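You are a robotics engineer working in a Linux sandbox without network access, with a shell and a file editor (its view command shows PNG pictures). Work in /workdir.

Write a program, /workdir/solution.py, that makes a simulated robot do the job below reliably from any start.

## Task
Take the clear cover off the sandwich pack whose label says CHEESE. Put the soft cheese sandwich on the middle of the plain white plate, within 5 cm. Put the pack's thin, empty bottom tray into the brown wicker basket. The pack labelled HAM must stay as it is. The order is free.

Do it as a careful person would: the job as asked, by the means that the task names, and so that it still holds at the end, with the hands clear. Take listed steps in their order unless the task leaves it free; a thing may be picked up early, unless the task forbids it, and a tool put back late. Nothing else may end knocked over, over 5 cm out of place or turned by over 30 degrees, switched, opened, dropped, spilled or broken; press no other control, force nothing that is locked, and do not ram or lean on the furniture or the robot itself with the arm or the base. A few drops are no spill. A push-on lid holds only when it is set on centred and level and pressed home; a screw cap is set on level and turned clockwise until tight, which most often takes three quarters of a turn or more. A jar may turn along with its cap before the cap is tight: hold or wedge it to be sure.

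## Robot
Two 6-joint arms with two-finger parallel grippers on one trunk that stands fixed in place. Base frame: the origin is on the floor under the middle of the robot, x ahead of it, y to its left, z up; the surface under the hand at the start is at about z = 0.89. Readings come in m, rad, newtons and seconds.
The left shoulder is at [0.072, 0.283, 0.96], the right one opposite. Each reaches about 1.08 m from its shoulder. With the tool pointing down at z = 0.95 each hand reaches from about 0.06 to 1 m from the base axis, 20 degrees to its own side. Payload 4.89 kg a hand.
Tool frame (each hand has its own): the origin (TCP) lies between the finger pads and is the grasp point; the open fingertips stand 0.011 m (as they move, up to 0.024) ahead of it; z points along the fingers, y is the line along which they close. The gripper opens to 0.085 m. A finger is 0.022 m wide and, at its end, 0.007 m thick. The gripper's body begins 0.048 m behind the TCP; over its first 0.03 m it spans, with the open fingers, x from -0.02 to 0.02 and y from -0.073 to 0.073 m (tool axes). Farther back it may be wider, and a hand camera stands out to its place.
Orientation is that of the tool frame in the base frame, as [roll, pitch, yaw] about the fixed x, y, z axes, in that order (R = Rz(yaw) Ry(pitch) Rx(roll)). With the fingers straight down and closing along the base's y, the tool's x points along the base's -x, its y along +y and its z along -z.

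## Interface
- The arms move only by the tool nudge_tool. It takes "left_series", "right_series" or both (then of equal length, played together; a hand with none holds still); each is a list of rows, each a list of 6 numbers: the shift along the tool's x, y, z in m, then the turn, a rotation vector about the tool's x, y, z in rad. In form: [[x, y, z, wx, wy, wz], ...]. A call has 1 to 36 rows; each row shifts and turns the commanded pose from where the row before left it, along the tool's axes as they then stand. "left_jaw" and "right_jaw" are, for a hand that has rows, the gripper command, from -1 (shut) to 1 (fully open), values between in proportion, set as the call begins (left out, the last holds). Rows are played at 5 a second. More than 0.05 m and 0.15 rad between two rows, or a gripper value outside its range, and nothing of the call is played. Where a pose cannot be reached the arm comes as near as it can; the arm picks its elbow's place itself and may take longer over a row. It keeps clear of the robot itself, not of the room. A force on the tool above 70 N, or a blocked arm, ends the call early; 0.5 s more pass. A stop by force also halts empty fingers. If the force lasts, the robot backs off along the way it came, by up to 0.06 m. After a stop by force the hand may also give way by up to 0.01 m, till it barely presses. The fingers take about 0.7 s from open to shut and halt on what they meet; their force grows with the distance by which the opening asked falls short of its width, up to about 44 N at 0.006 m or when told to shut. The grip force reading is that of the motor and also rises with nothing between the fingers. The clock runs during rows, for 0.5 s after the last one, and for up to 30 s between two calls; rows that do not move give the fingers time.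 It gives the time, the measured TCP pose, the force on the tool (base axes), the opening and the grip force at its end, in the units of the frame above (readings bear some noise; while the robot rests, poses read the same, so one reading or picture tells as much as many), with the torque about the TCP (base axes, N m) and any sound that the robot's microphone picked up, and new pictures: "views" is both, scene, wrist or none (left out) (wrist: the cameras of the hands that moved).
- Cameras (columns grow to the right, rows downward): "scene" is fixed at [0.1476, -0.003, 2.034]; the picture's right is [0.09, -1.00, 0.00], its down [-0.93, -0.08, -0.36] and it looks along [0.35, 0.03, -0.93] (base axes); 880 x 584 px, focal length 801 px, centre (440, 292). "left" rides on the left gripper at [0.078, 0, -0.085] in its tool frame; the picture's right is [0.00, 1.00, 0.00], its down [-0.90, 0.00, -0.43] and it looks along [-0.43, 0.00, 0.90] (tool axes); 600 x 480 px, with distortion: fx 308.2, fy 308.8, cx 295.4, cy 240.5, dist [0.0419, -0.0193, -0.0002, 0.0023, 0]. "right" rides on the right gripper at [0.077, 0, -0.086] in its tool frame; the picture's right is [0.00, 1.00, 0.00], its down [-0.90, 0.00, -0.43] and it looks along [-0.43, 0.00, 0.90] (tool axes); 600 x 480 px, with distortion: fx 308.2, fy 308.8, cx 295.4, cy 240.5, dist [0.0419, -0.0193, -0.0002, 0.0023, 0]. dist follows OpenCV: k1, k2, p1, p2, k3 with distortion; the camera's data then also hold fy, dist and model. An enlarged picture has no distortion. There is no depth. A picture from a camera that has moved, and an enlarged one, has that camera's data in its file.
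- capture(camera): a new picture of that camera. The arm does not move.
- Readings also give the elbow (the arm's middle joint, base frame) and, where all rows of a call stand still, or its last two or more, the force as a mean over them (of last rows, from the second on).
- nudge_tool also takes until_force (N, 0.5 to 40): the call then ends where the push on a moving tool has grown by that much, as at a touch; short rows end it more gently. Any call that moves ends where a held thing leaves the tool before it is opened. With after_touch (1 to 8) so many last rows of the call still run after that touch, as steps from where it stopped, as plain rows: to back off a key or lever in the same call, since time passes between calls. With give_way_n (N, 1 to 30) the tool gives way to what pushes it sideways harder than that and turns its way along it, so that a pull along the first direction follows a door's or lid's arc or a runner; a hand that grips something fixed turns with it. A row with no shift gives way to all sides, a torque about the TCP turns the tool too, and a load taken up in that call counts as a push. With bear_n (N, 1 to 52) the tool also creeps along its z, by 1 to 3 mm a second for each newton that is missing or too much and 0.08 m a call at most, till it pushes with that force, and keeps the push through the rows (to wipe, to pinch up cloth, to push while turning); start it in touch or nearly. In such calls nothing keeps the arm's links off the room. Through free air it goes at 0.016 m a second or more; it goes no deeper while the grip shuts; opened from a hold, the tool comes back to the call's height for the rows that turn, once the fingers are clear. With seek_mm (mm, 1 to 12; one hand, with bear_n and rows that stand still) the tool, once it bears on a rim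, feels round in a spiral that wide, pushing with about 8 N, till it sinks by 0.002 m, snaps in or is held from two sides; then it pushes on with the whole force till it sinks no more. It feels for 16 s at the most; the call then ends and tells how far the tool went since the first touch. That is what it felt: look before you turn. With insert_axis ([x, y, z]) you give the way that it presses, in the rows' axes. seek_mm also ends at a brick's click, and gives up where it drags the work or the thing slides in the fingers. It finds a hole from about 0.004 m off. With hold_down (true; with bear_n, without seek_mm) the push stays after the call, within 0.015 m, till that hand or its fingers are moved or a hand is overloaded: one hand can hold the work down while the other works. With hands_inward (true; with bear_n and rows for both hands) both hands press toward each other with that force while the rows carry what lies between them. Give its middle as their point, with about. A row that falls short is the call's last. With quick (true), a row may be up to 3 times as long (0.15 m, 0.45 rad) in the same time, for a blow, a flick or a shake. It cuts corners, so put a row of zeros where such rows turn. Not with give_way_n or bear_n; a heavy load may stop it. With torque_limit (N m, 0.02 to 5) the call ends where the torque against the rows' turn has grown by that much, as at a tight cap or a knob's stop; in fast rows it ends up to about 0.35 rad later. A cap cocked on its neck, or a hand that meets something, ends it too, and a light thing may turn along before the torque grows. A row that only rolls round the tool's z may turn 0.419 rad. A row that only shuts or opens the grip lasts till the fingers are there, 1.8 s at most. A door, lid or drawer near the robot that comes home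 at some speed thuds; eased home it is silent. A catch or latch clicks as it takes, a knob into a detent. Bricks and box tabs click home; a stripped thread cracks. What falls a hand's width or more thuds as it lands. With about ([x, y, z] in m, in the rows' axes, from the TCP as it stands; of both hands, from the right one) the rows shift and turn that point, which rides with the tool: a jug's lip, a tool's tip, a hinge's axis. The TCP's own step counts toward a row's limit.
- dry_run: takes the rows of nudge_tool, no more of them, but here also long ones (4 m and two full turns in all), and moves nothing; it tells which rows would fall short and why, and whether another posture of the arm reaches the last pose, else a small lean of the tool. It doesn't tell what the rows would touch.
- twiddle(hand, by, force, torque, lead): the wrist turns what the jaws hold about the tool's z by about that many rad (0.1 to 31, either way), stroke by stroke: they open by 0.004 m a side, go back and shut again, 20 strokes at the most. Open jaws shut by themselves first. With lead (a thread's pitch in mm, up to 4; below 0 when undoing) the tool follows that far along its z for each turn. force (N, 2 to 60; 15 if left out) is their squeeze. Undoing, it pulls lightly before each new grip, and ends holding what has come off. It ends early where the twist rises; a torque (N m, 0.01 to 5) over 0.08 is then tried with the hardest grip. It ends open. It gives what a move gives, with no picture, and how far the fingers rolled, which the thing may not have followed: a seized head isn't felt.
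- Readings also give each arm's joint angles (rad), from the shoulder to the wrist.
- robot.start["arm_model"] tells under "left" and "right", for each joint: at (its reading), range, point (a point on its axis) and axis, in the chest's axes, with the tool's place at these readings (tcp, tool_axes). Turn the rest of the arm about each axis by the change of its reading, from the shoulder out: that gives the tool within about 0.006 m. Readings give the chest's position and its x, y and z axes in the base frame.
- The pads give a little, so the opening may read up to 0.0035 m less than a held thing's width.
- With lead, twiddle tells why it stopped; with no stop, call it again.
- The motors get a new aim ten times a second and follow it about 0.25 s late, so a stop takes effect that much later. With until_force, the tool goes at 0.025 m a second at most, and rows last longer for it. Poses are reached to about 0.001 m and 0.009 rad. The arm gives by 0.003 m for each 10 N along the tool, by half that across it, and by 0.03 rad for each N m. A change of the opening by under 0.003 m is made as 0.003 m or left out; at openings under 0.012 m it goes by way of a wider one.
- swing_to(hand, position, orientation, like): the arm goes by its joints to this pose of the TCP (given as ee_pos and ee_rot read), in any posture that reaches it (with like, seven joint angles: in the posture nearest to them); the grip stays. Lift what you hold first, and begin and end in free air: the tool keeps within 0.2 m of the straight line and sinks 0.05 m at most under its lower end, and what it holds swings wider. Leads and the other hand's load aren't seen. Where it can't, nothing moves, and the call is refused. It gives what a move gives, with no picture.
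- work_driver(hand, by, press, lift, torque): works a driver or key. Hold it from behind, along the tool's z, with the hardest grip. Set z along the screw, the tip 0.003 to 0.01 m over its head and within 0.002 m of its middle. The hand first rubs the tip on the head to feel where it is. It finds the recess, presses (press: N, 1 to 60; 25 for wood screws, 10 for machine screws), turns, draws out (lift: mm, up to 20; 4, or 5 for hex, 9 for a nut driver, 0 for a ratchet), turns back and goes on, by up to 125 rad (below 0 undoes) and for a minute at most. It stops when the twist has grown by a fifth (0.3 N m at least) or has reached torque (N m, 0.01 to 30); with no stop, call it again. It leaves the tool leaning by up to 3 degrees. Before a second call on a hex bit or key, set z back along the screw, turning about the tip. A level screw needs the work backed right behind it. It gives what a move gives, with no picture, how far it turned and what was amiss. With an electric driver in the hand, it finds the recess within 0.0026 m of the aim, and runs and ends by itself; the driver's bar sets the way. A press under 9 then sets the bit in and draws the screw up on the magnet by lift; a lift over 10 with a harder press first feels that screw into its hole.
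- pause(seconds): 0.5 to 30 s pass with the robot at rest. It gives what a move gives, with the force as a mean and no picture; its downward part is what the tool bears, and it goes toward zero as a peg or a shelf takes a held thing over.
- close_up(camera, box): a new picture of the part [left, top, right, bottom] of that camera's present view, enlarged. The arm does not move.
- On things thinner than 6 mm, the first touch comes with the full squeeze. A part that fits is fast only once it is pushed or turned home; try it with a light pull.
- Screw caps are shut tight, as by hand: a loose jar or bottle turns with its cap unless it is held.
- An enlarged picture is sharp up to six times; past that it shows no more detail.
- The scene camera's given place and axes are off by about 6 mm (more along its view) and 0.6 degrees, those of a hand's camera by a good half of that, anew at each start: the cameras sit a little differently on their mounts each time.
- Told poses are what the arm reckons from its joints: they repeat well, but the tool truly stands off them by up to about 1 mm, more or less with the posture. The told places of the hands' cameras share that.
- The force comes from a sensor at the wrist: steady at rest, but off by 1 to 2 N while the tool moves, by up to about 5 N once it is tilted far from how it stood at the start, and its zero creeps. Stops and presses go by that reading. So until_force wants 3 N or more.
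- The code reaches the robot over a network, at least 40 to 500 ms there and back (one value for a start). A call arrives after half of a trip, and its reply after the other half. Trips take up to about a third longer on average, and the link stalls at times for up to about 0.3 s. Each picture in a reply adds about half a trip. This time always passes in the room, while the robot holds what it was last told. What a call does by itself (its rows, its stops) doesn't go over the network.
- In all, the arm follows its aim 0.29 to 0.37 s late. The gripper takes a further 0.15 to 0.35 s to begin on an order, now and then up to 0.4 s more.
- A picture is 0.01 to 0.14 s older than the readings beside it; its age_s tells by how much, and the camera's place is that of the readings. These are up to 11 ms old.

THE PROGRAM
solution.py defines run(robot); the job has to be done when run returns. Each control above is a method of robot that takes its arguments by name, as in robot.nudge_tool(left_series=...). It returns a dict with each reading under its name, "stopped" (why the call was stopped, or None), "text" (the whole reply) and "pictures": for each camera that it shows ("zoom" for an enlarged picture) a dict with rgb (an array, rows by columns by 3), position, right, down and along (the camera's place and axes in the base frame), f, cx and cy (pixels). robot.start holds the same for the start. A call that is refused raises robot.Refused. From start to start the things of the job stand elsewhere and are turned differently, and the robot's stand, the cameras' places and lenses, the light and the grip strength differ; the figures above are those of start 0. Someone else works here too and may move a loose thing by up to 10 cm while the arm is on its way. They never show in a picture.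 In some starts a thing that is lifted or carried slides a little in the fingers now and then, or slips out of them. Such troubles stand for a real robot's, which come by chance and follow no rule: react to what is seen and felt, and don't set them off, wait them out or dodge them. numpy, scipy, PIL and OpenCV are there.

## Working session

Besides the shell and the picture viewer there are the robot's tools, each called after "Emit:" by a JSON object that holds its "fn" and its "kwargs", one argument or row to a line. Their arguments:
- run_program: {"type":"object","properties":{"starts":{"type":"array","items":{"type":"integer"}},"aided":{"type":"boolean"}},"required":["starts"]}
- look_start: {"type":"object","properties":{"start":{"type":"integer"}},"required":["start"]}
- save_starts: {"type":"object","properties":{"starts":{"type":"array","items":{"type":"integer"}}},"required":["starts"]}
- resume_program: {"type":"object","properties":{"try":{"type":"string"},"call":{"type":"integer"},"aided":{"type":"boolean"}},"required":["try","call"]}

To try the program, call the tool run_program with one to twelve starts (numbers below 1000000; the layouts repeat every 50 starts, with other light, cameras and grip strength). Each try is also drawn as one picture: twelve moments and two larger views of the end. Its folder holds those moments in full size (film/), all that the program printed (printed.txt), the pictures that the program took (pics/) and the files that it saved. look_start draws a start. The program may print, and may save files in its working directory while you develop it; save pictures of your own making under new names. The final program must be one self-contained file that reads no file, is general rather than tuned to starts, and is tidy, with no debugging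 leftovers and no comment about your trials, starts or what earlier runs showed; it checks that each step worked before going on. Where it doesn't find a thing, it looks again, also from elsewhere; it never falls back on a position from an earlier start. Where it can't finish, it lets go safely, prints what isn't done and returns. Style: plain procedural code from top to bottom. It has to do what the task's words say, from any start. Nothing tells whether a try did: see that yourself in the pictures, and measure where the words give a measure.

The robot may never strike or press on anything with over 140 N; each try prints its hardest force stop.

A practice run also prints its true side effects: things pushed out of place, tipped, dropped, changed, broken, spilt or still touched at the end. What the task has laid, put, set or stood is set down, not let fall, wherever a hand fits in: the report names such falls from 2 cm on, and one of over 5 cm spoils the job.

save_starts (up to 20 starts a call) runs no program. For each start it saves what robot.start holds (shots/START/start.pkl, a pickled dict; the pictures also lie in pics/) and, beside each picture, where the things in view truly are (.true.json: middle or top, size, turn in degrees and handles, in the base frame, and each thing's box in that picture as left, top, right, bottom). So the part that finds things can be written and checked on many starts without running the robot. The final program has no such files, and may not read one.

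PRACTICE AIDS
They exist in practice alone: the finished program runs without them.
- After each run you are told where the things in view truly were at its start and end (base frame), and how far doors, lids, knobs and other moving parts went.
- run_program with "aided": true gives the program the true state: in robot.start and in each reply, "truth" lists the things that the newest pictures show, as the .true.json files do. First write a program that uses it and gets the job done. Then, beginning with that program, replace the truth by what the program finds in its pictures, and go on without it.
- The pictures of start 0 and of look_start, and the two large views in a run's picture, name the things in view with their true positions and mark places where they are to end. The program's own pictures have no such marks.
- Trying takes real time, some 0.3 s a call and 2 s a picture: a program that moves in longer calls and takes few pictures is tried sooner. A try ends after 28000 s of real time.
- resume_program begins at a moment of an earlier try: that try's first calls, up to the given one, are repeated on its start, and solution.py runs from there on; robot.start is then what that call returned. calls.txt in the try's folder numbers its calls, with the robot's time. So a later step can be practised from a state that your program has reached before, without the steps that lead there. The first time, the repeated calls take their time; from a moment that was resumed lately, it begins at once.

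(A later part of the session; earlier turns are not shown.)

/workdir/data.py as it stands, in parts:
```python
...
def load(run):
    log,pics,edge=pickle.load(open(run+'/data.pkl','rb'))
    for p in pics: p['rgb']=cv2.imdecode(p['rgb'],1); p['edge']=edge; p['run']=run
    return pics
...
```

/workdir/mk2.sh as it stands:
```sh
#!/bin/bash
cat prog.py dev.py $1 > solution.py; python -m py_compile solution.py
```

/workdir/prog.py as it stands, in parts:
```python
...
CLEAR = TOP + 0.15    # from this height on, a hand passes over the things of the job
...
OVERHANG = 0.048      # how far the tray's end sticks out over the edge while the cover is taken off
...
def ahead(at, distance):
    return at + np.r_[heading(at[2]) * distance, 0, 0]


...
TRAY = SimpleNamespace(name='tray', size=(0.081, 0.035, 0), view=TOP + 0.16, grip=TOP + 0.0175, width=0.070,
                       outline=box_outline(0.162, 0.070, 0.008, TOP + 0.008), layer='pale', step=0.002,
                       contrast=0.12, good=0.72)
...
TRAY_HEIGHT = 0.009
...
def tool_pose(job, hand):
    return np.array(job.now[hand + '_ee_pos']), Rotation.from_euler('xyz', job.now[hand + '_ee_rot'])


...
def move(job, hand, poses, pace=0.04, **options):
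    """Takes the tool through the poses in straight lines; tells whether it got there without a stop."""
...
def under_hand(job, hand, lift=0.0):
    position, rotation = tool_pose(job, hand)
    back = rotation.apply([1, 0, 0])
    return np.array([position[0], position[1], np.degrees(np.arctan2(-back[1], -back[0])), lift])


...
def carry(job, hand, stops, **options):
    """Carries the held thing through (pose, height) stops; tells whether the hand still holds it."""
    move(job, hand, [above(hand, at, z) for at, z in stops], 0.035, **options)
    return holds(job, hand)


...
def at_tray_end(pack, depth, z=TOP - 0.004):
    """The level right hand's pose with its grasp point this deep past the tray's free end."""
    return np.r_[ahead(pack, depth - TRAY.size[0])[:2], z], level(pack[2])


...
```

```bash
cd /workdir; for s in 5 9 11 12 18; do grep -B1 -A1 'grasp tray True' runs/030_start$s/log.txt | cut -c1-170; done
cat > x1.py <<'EOF'

def _run(robot):
    job = SimpleNamespace(robot=robot, now=robot.start, at={}, cast={}, level_at=None,
                          mount={camera: np.zeros(3) for camera in ('scene', 'left', 'right')})
    at = under_hand(job, 'right')
    at2 = at + (0.06, -0.03, 0, 0)
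    t0 = job.now['clock']
    for k in range(14):
        ok = carry(job, 'right', [(at, 0.92), (at, 1.07), (at2 + (0, 0, 30, 0), 1.07), (at2, 0.92)])
        print(k, ok, round(job.now['clock'] - t0, 1), job.now['right_finger_gap'], job.now['right_grasp_force'])
        if not ok: break
EOF
./mk2.sh x1.py
```

```text
 73  183.7 . set_jaws<grasp<put_tray_in_basket L [0.4203, 0.3505, 1.1502] 0.0851 0.0 R [0.4834, -0.1175, 0.9079] 0.0699 19.4 
 73  183.7 - grasp tray True 
 74  188.3 . move<carry<put_tray_in_basket L [0.4203, 0.3504, 1.1502] 0.0851 0.1 R [0.6873, -0.4123, 1.0701] 0.0699 19.6 
 74  182.9 . set_jaws<grasp<put_tray_in_basket L [0.4201, 0.3506, 1.1495] 0.0852 0.0 R [0.4315, -0.1202, 0.9073] 0.07 18.9 
 74  182.9 - grasp tray True 
 75  188.8 . move<carry<put_tray_in_basket L [0.4202, 0.3506, 1.1495] 0.0852 0.2 R [0.7988, -0.4084, 1.0681] 0.07 18.9 
 70  168.1 . set_jaws<grasp<put_tray_in_basket L [0.4202, 0.3496, 1.1504] 0.0849 0.2 R [0.4322, -0.1165, 0.9073] 0.0699 20.8 
 70  168.1 - grasp tray True 
 71  173.1 . move<carry<put_tray_in_basket L [0.4205, 0.3497, 1.1507] 0.0849 0.1 R [0.8279, -0.3167, 1.0675] 0.0699 20.3 
 79  179.9 . set_jaws<grasp<put_tray_in_basket L [0.4208, 0.3504, 1.1498] 0.0851 0.0 R [0.3812, -0.1173, 0.9075] 0.0699 18.2 
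 79  179.9 - grasp tray True 
 80  184.9 . move<carry<put_tray_in_basket L [0.4207, 0.3504, 1.1499] 0.0851 0.1 R [0.6578, -0.365, 1.0699] 0.0699 17.9 
 80  205.1 . set_jaws<grasp<put_tray_in_basket L [0.4207, 0.3499, 1.1502] 0.0851 0.0 R [0.4839, -0.1179, 0.9085] 0.07 18.9 
 80  205.1 - grasp tray True 
 81  210.9 . move<carry<put_tray_in_basket L [0.4207, 0.3499, 1.1502] 0.0851 0.2 R [0.9471, -0.3645, 1.0685] 0.07 19.8 
```

Emit:
{"fn": "resume_program", "kwargs": {
  "try": "030_start11",
  "call": 70
}}

```text
start 11: the program ran to its end; ended at 180 s after 3 calls; force stops 0; side effects: none; picture: runs/031_start11/film.png
truly, at the start (base frame, m): sandwich pack middle [0.62, -0.05, 0.894], turned -90.0 degrees; cheese sandwich middle [0.619, -0.051, 0.915]; side plate middle [0.678, 0.267, 0.9], turned 170.0 degrees; wicker basket middle [0.827, -0.32, 0.939], turned 76.0 degrees; sandwich pack cover middle [0.616, -0.05, 0.939], turned -90.0 degrees
truly, at the end (base frame, m): sandwich pack middle [0.481, -0.147, 0.895], turned -64.0 degrees; cheese sandwich middle [0.682, 0.267, 0.918]; side plate middle [0.678, 0.267, 0.9], turned 170.0 degrees; wicker basket middle [0.827, -0.32, 0.939], turned 76.0 degrees; sandwich pack cover middle [0.619, -0.049, 0.93], turned -90.0 degrees; sandwich pack cover middle [0.756, 0.535, 0.939], turned -96.0 degrees
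truly, parts that move: microwave door turns from 0 (shut) to 98 (open) degrees: 0 at the start, 0 to 0 on the way, 0 at the end; top drawer slides from 0 (shut) to 380 (open) mm: 0 at the start, 0 to 0 on the way, 0 at the end
0 True 3.8 0.0699 20.8
1 True 7.9 0.0699 20.8
2 False 11.8 0.0596 0.0
```

Emit:
{"fn": "resume_program", "kwargs": {
  "try": "030_start12",
  "call": 79
}}

```text
start 12: the program ran to its end; ended at 236 s after 14 calls; force stops 0; side effects: pack is still touched; picture: runs/032_start12/film.png
truly, at the start (base frame, m): sandwich pack middle [0.57, -0.15, 0.894], turned -90.0 degrees; cheese sandwich middle [0.569, -0.15, 0.915]; side plate middle [0.486, 0.082, 0.9], turned -166.0 degrees; wicker basket middle [0.659, -0.364, 0.939], turned 118.0 degrees; sandwich pack cover middle [0.566, -0.15, 0.939], turned -90.0 degrees
truly, at the end (base frame, m): sandwich pack middle [0.441, -0.147, 0.907], turned -75.0 degrees; cheese sandwich middle [0.486, 0.081, 0.918]; side plate middle [0.486, 0.082, 0.9], turned -166.0 degrees; wicker basket middle [0.659, -0.364, 0.939], turned 118.0 degrees; sandwich pack cover middle [0.594, -0.14, 0.93], turned -89.0 degrees; sandwich pack cover middle [0.706, 0.435, 0.939], turned -96.0 degrees; ham sandwich middle [0.71, 0.435, 0.916]; sandwich pack middle [0.71, 0.435, 0.894], turned -96.0 degrees; mug middle [0.67, 0.565, 0.937], turned -140.0 degrees
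0 True 3.8 0.0699 18.2
1 True 7.9 0.0699 17.5
2 True 11.9 0.0699 17.9
3 True 15.9 0.0699 18.0
4 True 19.9 0.0699 18.3
5 True 23.9 0.0699 17.6
6 True 28.0 0.0699 17.5
7 True 32.2 0.0699 17.7
8 True 36.2 0.0699 17.8
9 True 40.2 0.0699 18.0
10 True 44.4 0.0699 17.5
11 True 48.5 0.0699 17.3
12 True 52.5 0.0699 17.4
13 True 56.5 0.0699 18.0
```

Emit:
{"fn": "resume_program", "kwargs": {
  "try": "030_start5",
  "call": 73
}}

```text
start 5: the program ran to its end; ended at 243 s after 14 calls; force stops 0; side effects: pack is still touched; picture: runs/033_start5/film.png
truly, at the start (base frame, m): sandwich pack middle [0.67, -0.1, 0.894], turned -90.0 degrees; cheese sandwich middle [0.669, -0.1, 0.915]; side plate middle [0.694, 0.113, 0.9], turned -29.0 degrees; wicker basket middle [0.687, -0.413, 0.939], turned -159.0 degrees; sandwich pack cover middle [0.666, -0.1, 0.939], turned -90.0 degrees
truly, at the end (base frame, m): sandwich pack middle [0.542, -0.148, 0.907], turned -75.0 degrees; cheese sandwich middle [0.697, 0.113, 0.918]; side plate middle [0.694, 0.113, 0.9], turned -29.0 degrees; wicker basket middle [0.687, -0.413, 0.939], turned -159.0 degrees; sandwich pack cover middle [0.686, -0.099, 0.93], turned -87.0 degrees
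truly, parts that move: microwave door turns from 0 (shut) to 98 (open) degrees: 0 at the start, 0 to 0 on the way, 0 at the end
0 True 4.0 0.0699 19.4
1 True 8.2 0.0699 19.8
2 True 12.4 0.0699 19.8
3 True 16.6 0.0699 19.8
4 True 20.9 0.0699 20.5
5 True 25.1 0.0699 19.8
6 True 29.3 0.0699 19.3
7 True 33.5 0.0699 20.3
8 True 37.7 0.0699 19.3
9 True 41.9 0.0699 19.8
10 True 46.1 0.0699 19.1
11 True 50.2 0.0699 19.4
12 True 54.5 0.0699 19.7
13 True 58.6 0.0699 19.5
```

```bash
cd /workdir; cat > x2.py <<'EOF'

def _rows(job, hand, poses):
    position, rotation = tool_pose(job, hand)
    rows = []
    for goal, gr in poses:
        turn = (rotation.inv() * gr).as_rotvec()
        rows.append(np.r_[rotation.inv().apply(goal - position), turn].tolist())
        rotation, position = gr, goal
    return rows
def _run(robot):
    job = SimpleNamespace(robot=robot, now=robot.start, at={}, cast={}, level_at=None,
                          mount={camera: np.zeros(3) for camera in ('scene', 'left', 'right')})
    print(job.now['text'])
    pack = np.array([0.4302, -0.128, 15.6244, 0.009])
    r = robot.dry_run(right_series=_rows(job, 'right', [at_tray_end(pack, -0.035, CLEAR), at_tray_end(pack, -0.035), at_tray_end(pack, 0.008)]))
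    print(r)
    move(job, 'right', [at_tray_end(pack, -0.035, CLEAR)], 0.03)
    print(job.now['text'])
    for z in (1.0, 0.97, 0.94, 0.91, 0.886):
        move(job, 'right', [at_tray_end(pack, -0.035, z)], 0.03)
        print(z, job.now['right_ee_pos'], job.now['right_joint angles'], job.now['right_elbow'])
    print(job.now['text'])
EOF
./mk2.sh x2.py; cat kin.py; python - <<'EOF'
import pickle
s=pickle.load(open('/workdir/shots/8/start.pkl','rb'))
print(s['arm_model']['right']); print(s['chest position'])
EOF
```

```text
import numpy as np, pickle
from scipy.spatial.transform import Rotation as Rot
from scipy.optimize import least_squares
M=pickle.load(open('shots/0/start.pkl','rb'))['arm_model']
def fk(h,q):
    m=M[h]; R=np.eye(3); t=np.zeros(3); pts=[]
    for i in range(7):
        p=np.array(m['point'][i]); pts.append(R@p+t+[0,0,0.96])
        Ri=Rot.from_rotvec(np.array(m['axis'][i])*(q[i]-m['at'][i])).as_matrix()
        t=t+R@(p-Ri@p); R=R@Ri
    return R@m['tcp']+t+[0,0,0.96], R@np.array(m['tool_axes']).T, np.array(pts)
def ik(h,p,R,n=40):
    rg=np.array(M[h]['range']); idx=[0,1,3,4,5,6]; out=[]
    def full(x): q=np.zeros(7); q[idx]=x; return q
    def f(x):
        a,B,_=fk(h,full(x)); return np.r_[a-p,0.3*Rot.from_matrix(B.T@R).as_rotvec()]
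    rs=np.random.RandomState(0)
    for k in range(n):
        s=least_squares(f,rs.uniform(rg[idx,0],rg[idx,1]),bounds=(rg[idx,0],rg[idx,1]),max_nfev=60)
        if s.cost<1e-8 and not any(np.abs(o-full(s.x)).max()<0.01 for o in out): out.append(full(s.x))
    return out
def down(yaw=0,pitch=0,roll=0):
    return Rot.from_euler('z',yaw,degrees=True).as_matrix()@Rot.from_euler('y',pitch,degrees=True).as_matrix()@Rot.from_euler('x',roll,degrees=True).as_matrix()@np.diag([-1.,1,-1])
if __name__=='__main__':
    np.set_printoptions(precision=2,suppress=True,linewidth=200)
    for p,yaw in [((0.32,-0.1,0.887),20),((0.32,-0.1,0.887),0),((0.42,-0.1,0.887),10),((0.45,-0.1,1.15),15)]:
      for name,R in (('cam up',down(yaw+180,90)),('cam down',down(yaw,-90))):
        print(p,yaw,name,R[:,0],R[:,2])
        for q in ik('right',np.array(p),R,25):
            if abs(q[0])<2: print('  ',q,'elbow',fk('right',q)[2][3],'w1',fk('right',q)[2][4],'w2',fk('right',q)[2][5])
{'at': [0.08238, -0.0644, 0.0, 1.41232, 1.3467, 1.57115, 0.08221], 'range': [[-2.96706, 2.96706], [-1.65806, 1.95477], [0.0, 0.0], [0.03491, 2.86234], [-1.15192, 4.76475], [-2.96706, 2.96706], [-3.05433, 3.05433]], 'point': [[0.06, -0.42, 0.0], [0.0486, -0.2825, 0.0], [0.0486, -0.2825, 0.0], [0.0321, -0.4153, 0.4241], [0.4131, -0.3838, 0.5108], [0.4027, -0.2572, 0.5108], [0.5022, -0.249, 0.4107]], 'axis': [[0.0, 0.0, 1.0], [-0.0823, 0.9966, 0.0], [0.0, 0.0, 0.0], [-0.0823, 0.9966, 0.0], [0.0823, -0.9966, 0.0], [-0.9966, -0.0823, 0.0012], [-0.0012, -0.0005, -1.0]], 'slides': [False, False, False, False, False, False, False], 'tcp': [0.5021, -0.2491, 0.2686], 'tool_axes': [[-1.0, -0.0003, 0.0012], [-0.0003, 1.0, -0.0005], [-0.0012, -0.0005, -1.0]]}
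[-0.0, 0.0001, 0.9602]
```

Emit:
{"fn": "resume_program", "kwargs": {
  "try": "030_start8",
  "call": 37
}}

```text
start 8: the program ran to its end; ended at 98 s after 7 calls; force stops 0; side effects: none; picture: runs/034_start8/film.png
truly, at the start (base frame, m): sandwich pack middle [0.62, -0.15, 0.894], turned -90.0 degrees; cheese sandwich middle [0.619, -0.151, 0.915]; side plate middle [0.578, 0.04, 0.9], turned 36.0 degrees; wicker basket middle [0.794, -0.47, 0.939], turned -23.0 degrees; sandwich pack cover middle [0.616, -0.15, 0.939], turned -90.0 degrees
truly, at the end (base frame, m): sandwich pack middle [0.432, -0.129, 0.894], turned -75.0 degrees; cheese sandwich middle [0.428, -0.129, 0.915]; side plate middle [0.578, 0.04, 0.9], turned 36.0 degrees; wicker basket middle [0.794, -0.47, 0.939], turned -23.0 degrees; sandwich pack cover middle [0.428, -0.13, 0.939], turned -75.0 degrees; sandwich pack cover middle [0.756, 0.435, 0.939], turned -96.0 degrees; ham sandwich middle [0.76, 0.435, 0.916]; sandwich pack middle [0.76, 0.435, 0.894], turned -96.0 degrees; mug middle [0.72, 0.565, 0.937], turned -140.0 degrees
truly, parts that move: microwave door turns from 0 (shut) to 98 (open) degrees: 0 at the start, 0 to 0 on the way, 0 at the end
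 would meet the robot's body; short by 0.093 m and 0.0 rad; another posture of the arm reaches the last pose)", 'right hand would fall short': "row 2 (row 2: the arm would meet the robot's body; short by 0.093 m and 0.0 rad; another posture of the arm reaches the last pose)", 'pictures': {}}
clock: 91.8
left_ee_pos: [0.4204, 0.3493, 1.151]
left_ee_rot: [-3.14, 0.002, -3.14]
left_wrist_force: [-0.2, 0.6, 0.2]
left_moment: [-0.08, -0.03, 0.0]
left_finger_gap: 0.0851
left_grasp_force: 0.0
left_joint angles: [-0.182, -0.358, 0.0, 1.84, 1.484, 1.569, -0.18]
left_elbow: [-0.0851, 0.386, 1.358]
right_ee_pos: [0.3187, -0.1589, 1.0399]
right_ee_rot: [-0.178, -1.569, -2.689]
right_wrist_force: [2.8, 2.3, -0.6]
right_moment: [-0.02, 0.01, -0.06]
right_finger_gap: 0.0848
right_grasp_force: 0.1
right_joint angles: [0.695, -0.469, 0.0, 2.576, 0.538, -1.991, 0.0]
right_elbow: [-0.0921, -0.538, 1.339]
right joints allow a turn about the tool's z of: [2.967, -2.967]
chest position: [-0.0, 0.0, 0.9602]
chest axes: [[1.0, 0.0, 0.0], [0.0, 1.0, 0.0], [0.0, 0.0, 1.0]]
1.0 [0.3179, -0.1592, 1.0] [0.71, -0.353, 0.0, 2.646, 0.721, -2.018, 0.0] [-0.0561, -0.5111, 1.3591]
0.97 [0.3182, -0.1592, 0.9862] [0.698, -0.314, 0.0, 2.674, 0.787, -1.995, 0.0] [-0.045, -0.4988, 1.364]
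0.94 [0.3182, -0.1592, 0.9862] [0.696, -0.316, 0.0, 2.674, 0.787, -1.995, 0.0] [-0.046, -0.4988, 1.3639]
0.91 [0.3182, -0.1592, 0.9862] [0.696, -0.316, 0.0, 2.674, 0.787, -1.995, 0.0] [-0.046, -0.4988, 1.3639]
0.886 [0.3182, -0.1592, 0.9862] [0.696, -0.316, 0.0, 2.674, 0.787, -1.995, 0.0] [-0.046, -0.4988, 1.3639]
clock: 97.9
left_ee_pos: [0.4204, 0.3494, 1.151]
left_ee_rot: [-3.141, 0.002, -3.14]
left_wrist_force: [-0.1, 0.4, -0.1]
left_moment: [-0.05, -0.01, 0.0]
left_finger_gap: 0.0851
left_grasp_force: 0.1
left_joint angles: [-0.182, -0.358, 0.0, 1.84, 1.484, 1.569, -0.18]
left_elbow: [-0.0851, 0.386, 1.358]
right_ee_pos: [0.3182, -0.1592, 0.9862]
right_ee_rot: [0.379, -1.571, 3.035]
right_wrist_force: [2.8, 2.4, -0.5]
right_moment: [-0.04, 0.03, -0.06]
right_finger_gap: 0.0848
right_grasp_force: 0.0
right_joint angles: [0.696, -0.316, 0.0, 2.674, 0.787, -1.995, 0.0]
right_elbow: [-0.046, -0.4988, 1.3639]
right hand out of reach, approached as far as the arm can: row 1 (row 1: the arm would meet the robot's body; short by 0.025 m and 0.0 rad)
right joints allow a turn about the tool's z of: [2.967, -2.967]
chest position: [-0.0, 0.0001, 0.9602]
chest axes: [[1.0, 0.0, 0.0], [0.0, 1.0, 0.0], [0.0, 0.0, 1.0]]
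```

```bash
cd /workdir; cat > x2.py <<'EOF'

def _rows(job, hand, poses):
    position, rotation = tool_pose(job, hand)
    rows = []
    for goal, gr in poses:
        turn = (rotation.inv() * gr).as_rotvec()
        rows.append(np.r_[rotation.inv().apply(goal - position), turn].tolist())
        rotation, position = gr, goal
    return rows
def _run(robot):
    job = SimpleNamespace(robot=robot, now=robot.start, at={}, cast={}, level_at=None,
                          mount={camera: np.zeros(3) for camera in ('scene', 'left', 'right')})
    out = []
    for edge in (0.35, 0.40, 0.45):
        out.append('edge %.2f   ' % edge + ' '.join('%4d' % (100 * y) for y in np.arange(-0.28, 0.01, 0.02)))
        for yaw in (0, 8, 15, 22, 30, 38):
            line = ''
            for y in np.arange(-0.28, 0.01, 0.02):
                pack = ahead(np.array([edge - OVERHANG, y, yaw, TRAY_HEIGHT]), TRAY.size[0])
                r = robot.dry_run(right_series=_rows(job, 'right', [at_tray_end(pack, -0.035, CLEAR), at_tray_end(pack, -0.035), at_tray_end(pack, 0.008)]))
                t = r.get('right hand would fall short')
                line += '    .' if t is None else '   %s%s' % (t[4], 'b' if 'body' in t else 'o')
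                if t is not None and 'body' not in t: last = t
            out.append('yaw %2d     ' % yaw + line)
    print('\n'.join(out))
    print({k: v for k, v in robot.dry_run(right_series=[[0.001, 0, 0, 0, 0, 0]]).items()})
EOF
./mk2.sh x2.py
```

```text
(no output)
```

Emit:
{"fn": "resume_program", "kwargs": {
  "try": "030_start8",
  "call": 37
}}

```text
start 8: the program ran to its end; ended at 168 s after 271 calls; force stops 0; side effects: none; picture: runs/035_start8/film.png
truly, at the start (base frame, m): sandwich pack middle [0.62, -0.15, 0.894], turned -90.0 degrees; cheese sandwich middle [0.619, -0.151, 0.915]; side plate middle [0.578, 0.04, 0.9], turned 36.0 degrees; wicker basket middle [0.794, -0.47, 0.939], turned -23.0 degrees; sandwich pack cover middle [0.616, -0.15, 0.939], turned -90.0 degrees
truly, at the end (base frame, m): sandwich pack middle [0.432, -0.129, 0.894], turned -75.0 degrees; cheese sandwich middle [0.428, -0.129, 0.915]; side plate middle [0.578, 0.04, 0.9], turned 36.0 degrees; wicker basket middle [0.794, -0.47, 0.939], turned -23.0 degrees; sandwich pack cover middle [0.428, -0.13, 0.939], turned -75.0 degrees; sandwich pack cover middle [0.756, 0.435, 0.939], turned -96.0 degrees; ham sandwich middle [0.76, 0.435, 0.916]; sandwich pack middle [0.76, 0.435, 0.894], turned -96.0 degrees; mug middle [0.72, 0.565, 0.937], turned -140.0 degrees
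edge 0.35    -28  -26  -24  -21  -19  -17  -15  -13  -11   -9   -7   -5   -3   -1    0
yaw  0        1b   1b   2b    .    .    .    .    .    .    .    .    .    .    .    .
yaw  8        1b   1b   1b   1b   2b    .    .    .    .    .    .    .    .    .    .
yaw 15        1b   1b   1b   1b   1b   1b   2b    .    .    .    .    .    .    .    .
yaw 22        1o   1b   1b   1b   1b   1b   1b   1b   2b    .    .    .    .    .    .
yaw 30        1o   1o   1b   1b   1b   1b   1b   1b   1b   2b    .    .    .    .    .
yaw 38        1o   1o   1o   1o   1o   1b   1b   1b   1b   1b   1b   2b    .    .    .
edge 0.40    -28  -26  -24  -21  -19  -17  -15  -13  -11   -9   -7   -5   -3   -1    0
yaw  0        1b   1b   2b    .    .    .    .    .    .    .    .    .    .    .    .
yaw  8        1b   1b   1b   1b   2b    .    .    .    .    .    .    .    .    .    .
yaw 15        1b   1b   1b   1b   1b   1b   2b    .    .    .    .    .    .    .    .
yaw 22        1o   1b   1b   1b   1b   1b   1b   2b    .    .    .    .    .    .    .
yaw 30        1b   1o   1b   1b   1b   1b   1b   1b   1b   2b    .    .    .    .    .
yaw 38        1o   1o   1o   1o   1b   1b   1b   1b   1b   1b   2b    .    .    .    .
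edge 0.45    -28  -26  -24  -21  -19  -17  -15  -13  -11   -9   -7   -5   -3   -1    0
yaw  0        1b   1b   2b    .    .    .    .    .    .    .    .    .    .    .    .
yaw  8        1b   1b   1b   1b   2b    .    .    .    .    .    .    .    .    .    .
yaw 15        1b   1b   1b   1b   1b   2b    .    .    .    .    .    .    .    .    .
yaw 22        1b   1b   1b   1b   1b   1b   2b   2b    .    .    .    .    .    .    .
yaw 30        1b   1b   1b   1b   1b   1b   1b   1b   2b    .    .    .    .    .    .
yaw 38        1b   1b   1b   1b   1b   1b   1b   1b   2b   2b    .    .    .    .    .
{'stopped': None, 'text': 'every row is in reach', 'every row is in reach': '', 'pictures': {}}
```

```bash
cd /workdir; cat runs/035_start8/printed.txt
```

```text
edge 0.35    -28  -26  -24  -21  -19  -17  -15  -13  -11   -9   -7   -5   -3   -1    0
yaw  0        1b   1b   2b    .    .    .    .    .    .    .    .    .    .    .    .
yaw  8        1b   1b   1b   1b   2b    .    .    .    .    .    .    .    .    .    .
yaw 15        1b   1b   1b   1b   1b   1b   2b    .    .    .    .    .    .    .    .
yaw 22        1o   1b   1b   1b   1b   1b   1b   1b   2b    .    .    .    .    .    .
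yaw 30        1o   1o   1b   1b   1b   1b   1b   1b   1b   2b    .    .    .    .    .
yaw 38        1o   1o   1o   1o   1o   1b   1b   1b   1b   1b   1b   2b    .    .    .
edge 0.40    -28  -26  -24  -21  -19  -17  -15  -13  -11   -9   -7   -5   -3   -1    0
yaw  0        1b   1b   2b    .    .    .    .    .    .    .    .    .    .    .    .
yaw  8        1b   1b   1b   1b   2b    .    .    .    .    .    .    .    .    .    .
yaw 15        1b   1b   1b   1b   1b   1b   2b    .    .    .    .    .    .    .    .
yaw 22        1o   1b   1b   1b   1b   1b   1b   2b    .    .    .    .    .    .    .
yaw 30        1b   1o   1b   1b   1b   1b   1b   1b   1b   2b    .    .    .    .    .
yaw 38        1o   1o   1o   1o   1b   1b   1b   1b   1b   1b   2b    .    .    .    .
edge 0.45    -28  -26  -24  -21  -19  -17  -15  -13  -11   -9   -7   -5   -3   -1    0
yaw  0        1b   1b   2b    .    .    .    .    .    .    .    .    .    .    .    .
yaw  8        1b   1b   1b   1b   2b    .    .    .    .    .    .    .    .    .    .
yaw 15        1b   1b   1b   1b   1b   2b    .    .    .    .    .    .    .    .    .
yaw 22        1b   1b   1b   1b   1b   1b   2b   2b    .    .    .    .    .    .    .
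yaw 30        1b   1b   1b   1b   1b   1b   1b   1b   2b    .    .    .    .    .    .
yaw 38        1b   1b   1b   1b   1b   1b   1b   1b   2b   2b    .    .    .    .    .
{'stopped': None, 'text': 'every row is in reach', 'every row is in reach': '', 'pictures': {}}
```

View /workdir/runs/030_start3/film.png

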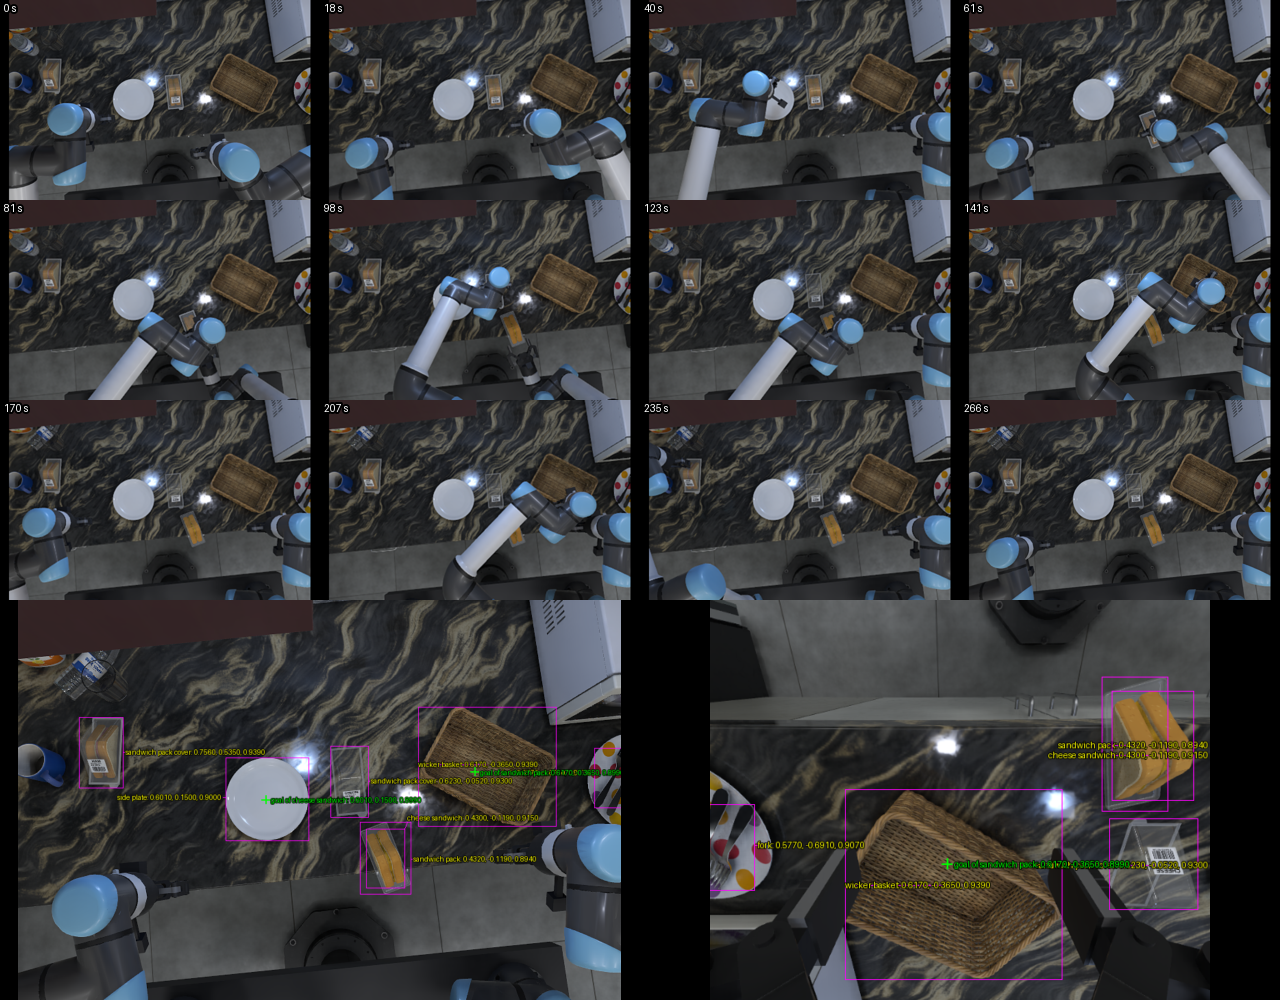

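```bash
cd /workdir; cat ds.py; cat data.py | head -40; python - <<'EOF'
import json,glob
seen={}
for s in range(40):
    for f in glob.glob(f'/workdir/shots/{s}/pics/*.true.json'):
        d=json.load(open(f))
        d=d if isinstance(d,list) else d.get('things',d)
        pk=[t for t in d if t['name']=='cheese sandwich']
        if not pk: continue
        for t in d:
            seen.setdefault(t['name'],set()).add((round(t['centre'][0]-pk[0]['centre'][0],2),round(t['centre'][1]-pk[0]['centre'][1],2),round(t['centre'][2],2),str(t.get('size'))))
for k,v in seen.items(): print(k,len(v),list(v)[:3])
EOF
```

```text
from data import *
import glob
RUNS=sorted(glob.glob('runs/010_*'))+sorted(glob.glob('runs/027_*'))
def pics(tags=None,cams=('left','right'),runs=None):
    for r in runs or RUNS:
        log,P,edge=pickle.load(open(r+'/data.pkl','rb'))[:3]
        for p in P:
            if p['cam'] in cams and (tags is None or p['tag'] in tags):
                p['rgb']=cv2.imdecode(p['rgb'],1); p['edge']=edge; p['run']=r[5:]
                yield p
def lab(a,t):
    a=np.clip(a,0,255).astype(np.uint8)
    if a.ndim==2: a=np.dstack([a]*3)
    a=np.ascontiguousarray(a); s=a.shape[1]/600
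    cv2.putText(a,t,(3,int(25*s)+3),0,0.9*s,(255,255,0),max(1,int(2*s))); return a
import pickle,cv2,numpy as np,glob
def load(run):
    log,pics,edge=pickle.load(open(run+'/data.pkl','rb'))
    for p in pics: p['rgb']=cv2.imdecode(p['rgb'],1); p['edge']=edge; p['run']=run
    return pics
def grid(ims,cols,w,out='pics/a.png',h=None):
    h=h or int(w*0.8); rows=(len(ims)+cols-1)//cols
    S=np.zeros((rows*h,cols*w,3),np.uint8)
    for i,a in enumerate(ims):
        if a.ndim==2: a=np.dstack([a]*3)
        s=min(w/a.shape[1],h/a.shape[0]); a=cv2.resize(np.clip(a,0,255).astype(np.uint8),None,fx=s,fy=s,interpolation=cv2.INTER_AREA)[:h,:w]
        S[i//cols*h:i//cols*h+a.shape[0],i%cols*w:i%cols*w+a.shape[1]]=a
    cv2.imwrite(out,S[...,::-1])
sandwich pack 2 [(0.0, 0.0, 0.89, '[0.07, 0.162, 0.009]'), (0.14, 0.59, 0.89, '[0.07, 0.162, 0.009]')]
cheese sandwich 1 [(0.0, 0.0, 0.92, 'None')]
side plate 39 [(0.14, 0.19, 0.9, '[0.2, 0.197, 0.02]'), (0.06, 0.23, 0.9, '[0.2, 0.197, 0.02]'), (0.02, 0.28, 0.9, '[0.2, 0.197, 0.02]')]
wicker basket 39 [(0.15, -0.31, 0.94, '[0.27, 0.188, 0.098]'), (0.05, -0.34, 0.94, '[0.27, 0.188, 0.098]'), (0.16, -0.27, 0.94, '[0.27, 0.188, 0.098]')]
sandwich pack cover 3 [(0.14, 0.58, 0.94, '[0.076, 0.176, 0.08]'), (-0.0, 0.0, 0.94, '[0.076, 0.176, 0.08]'), (0.14, 0.59, 0.94, '[0.076, 0.176, 0.08]')]
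ham sandwich 1 [(0.14, 0.59, 0.92, 'None')]
mug 1 [(0.1, 0.72, 0.94, '[0.116, 0.078, 0.095]')]
tumbler 1 [(0.3, 0.56, 0.94, '[0.08, 0.078, 0.092]')]
still water bottle 1 [(0.28, 0.68, 1.0, '[0.064, 0.064, 0.213]')]
```

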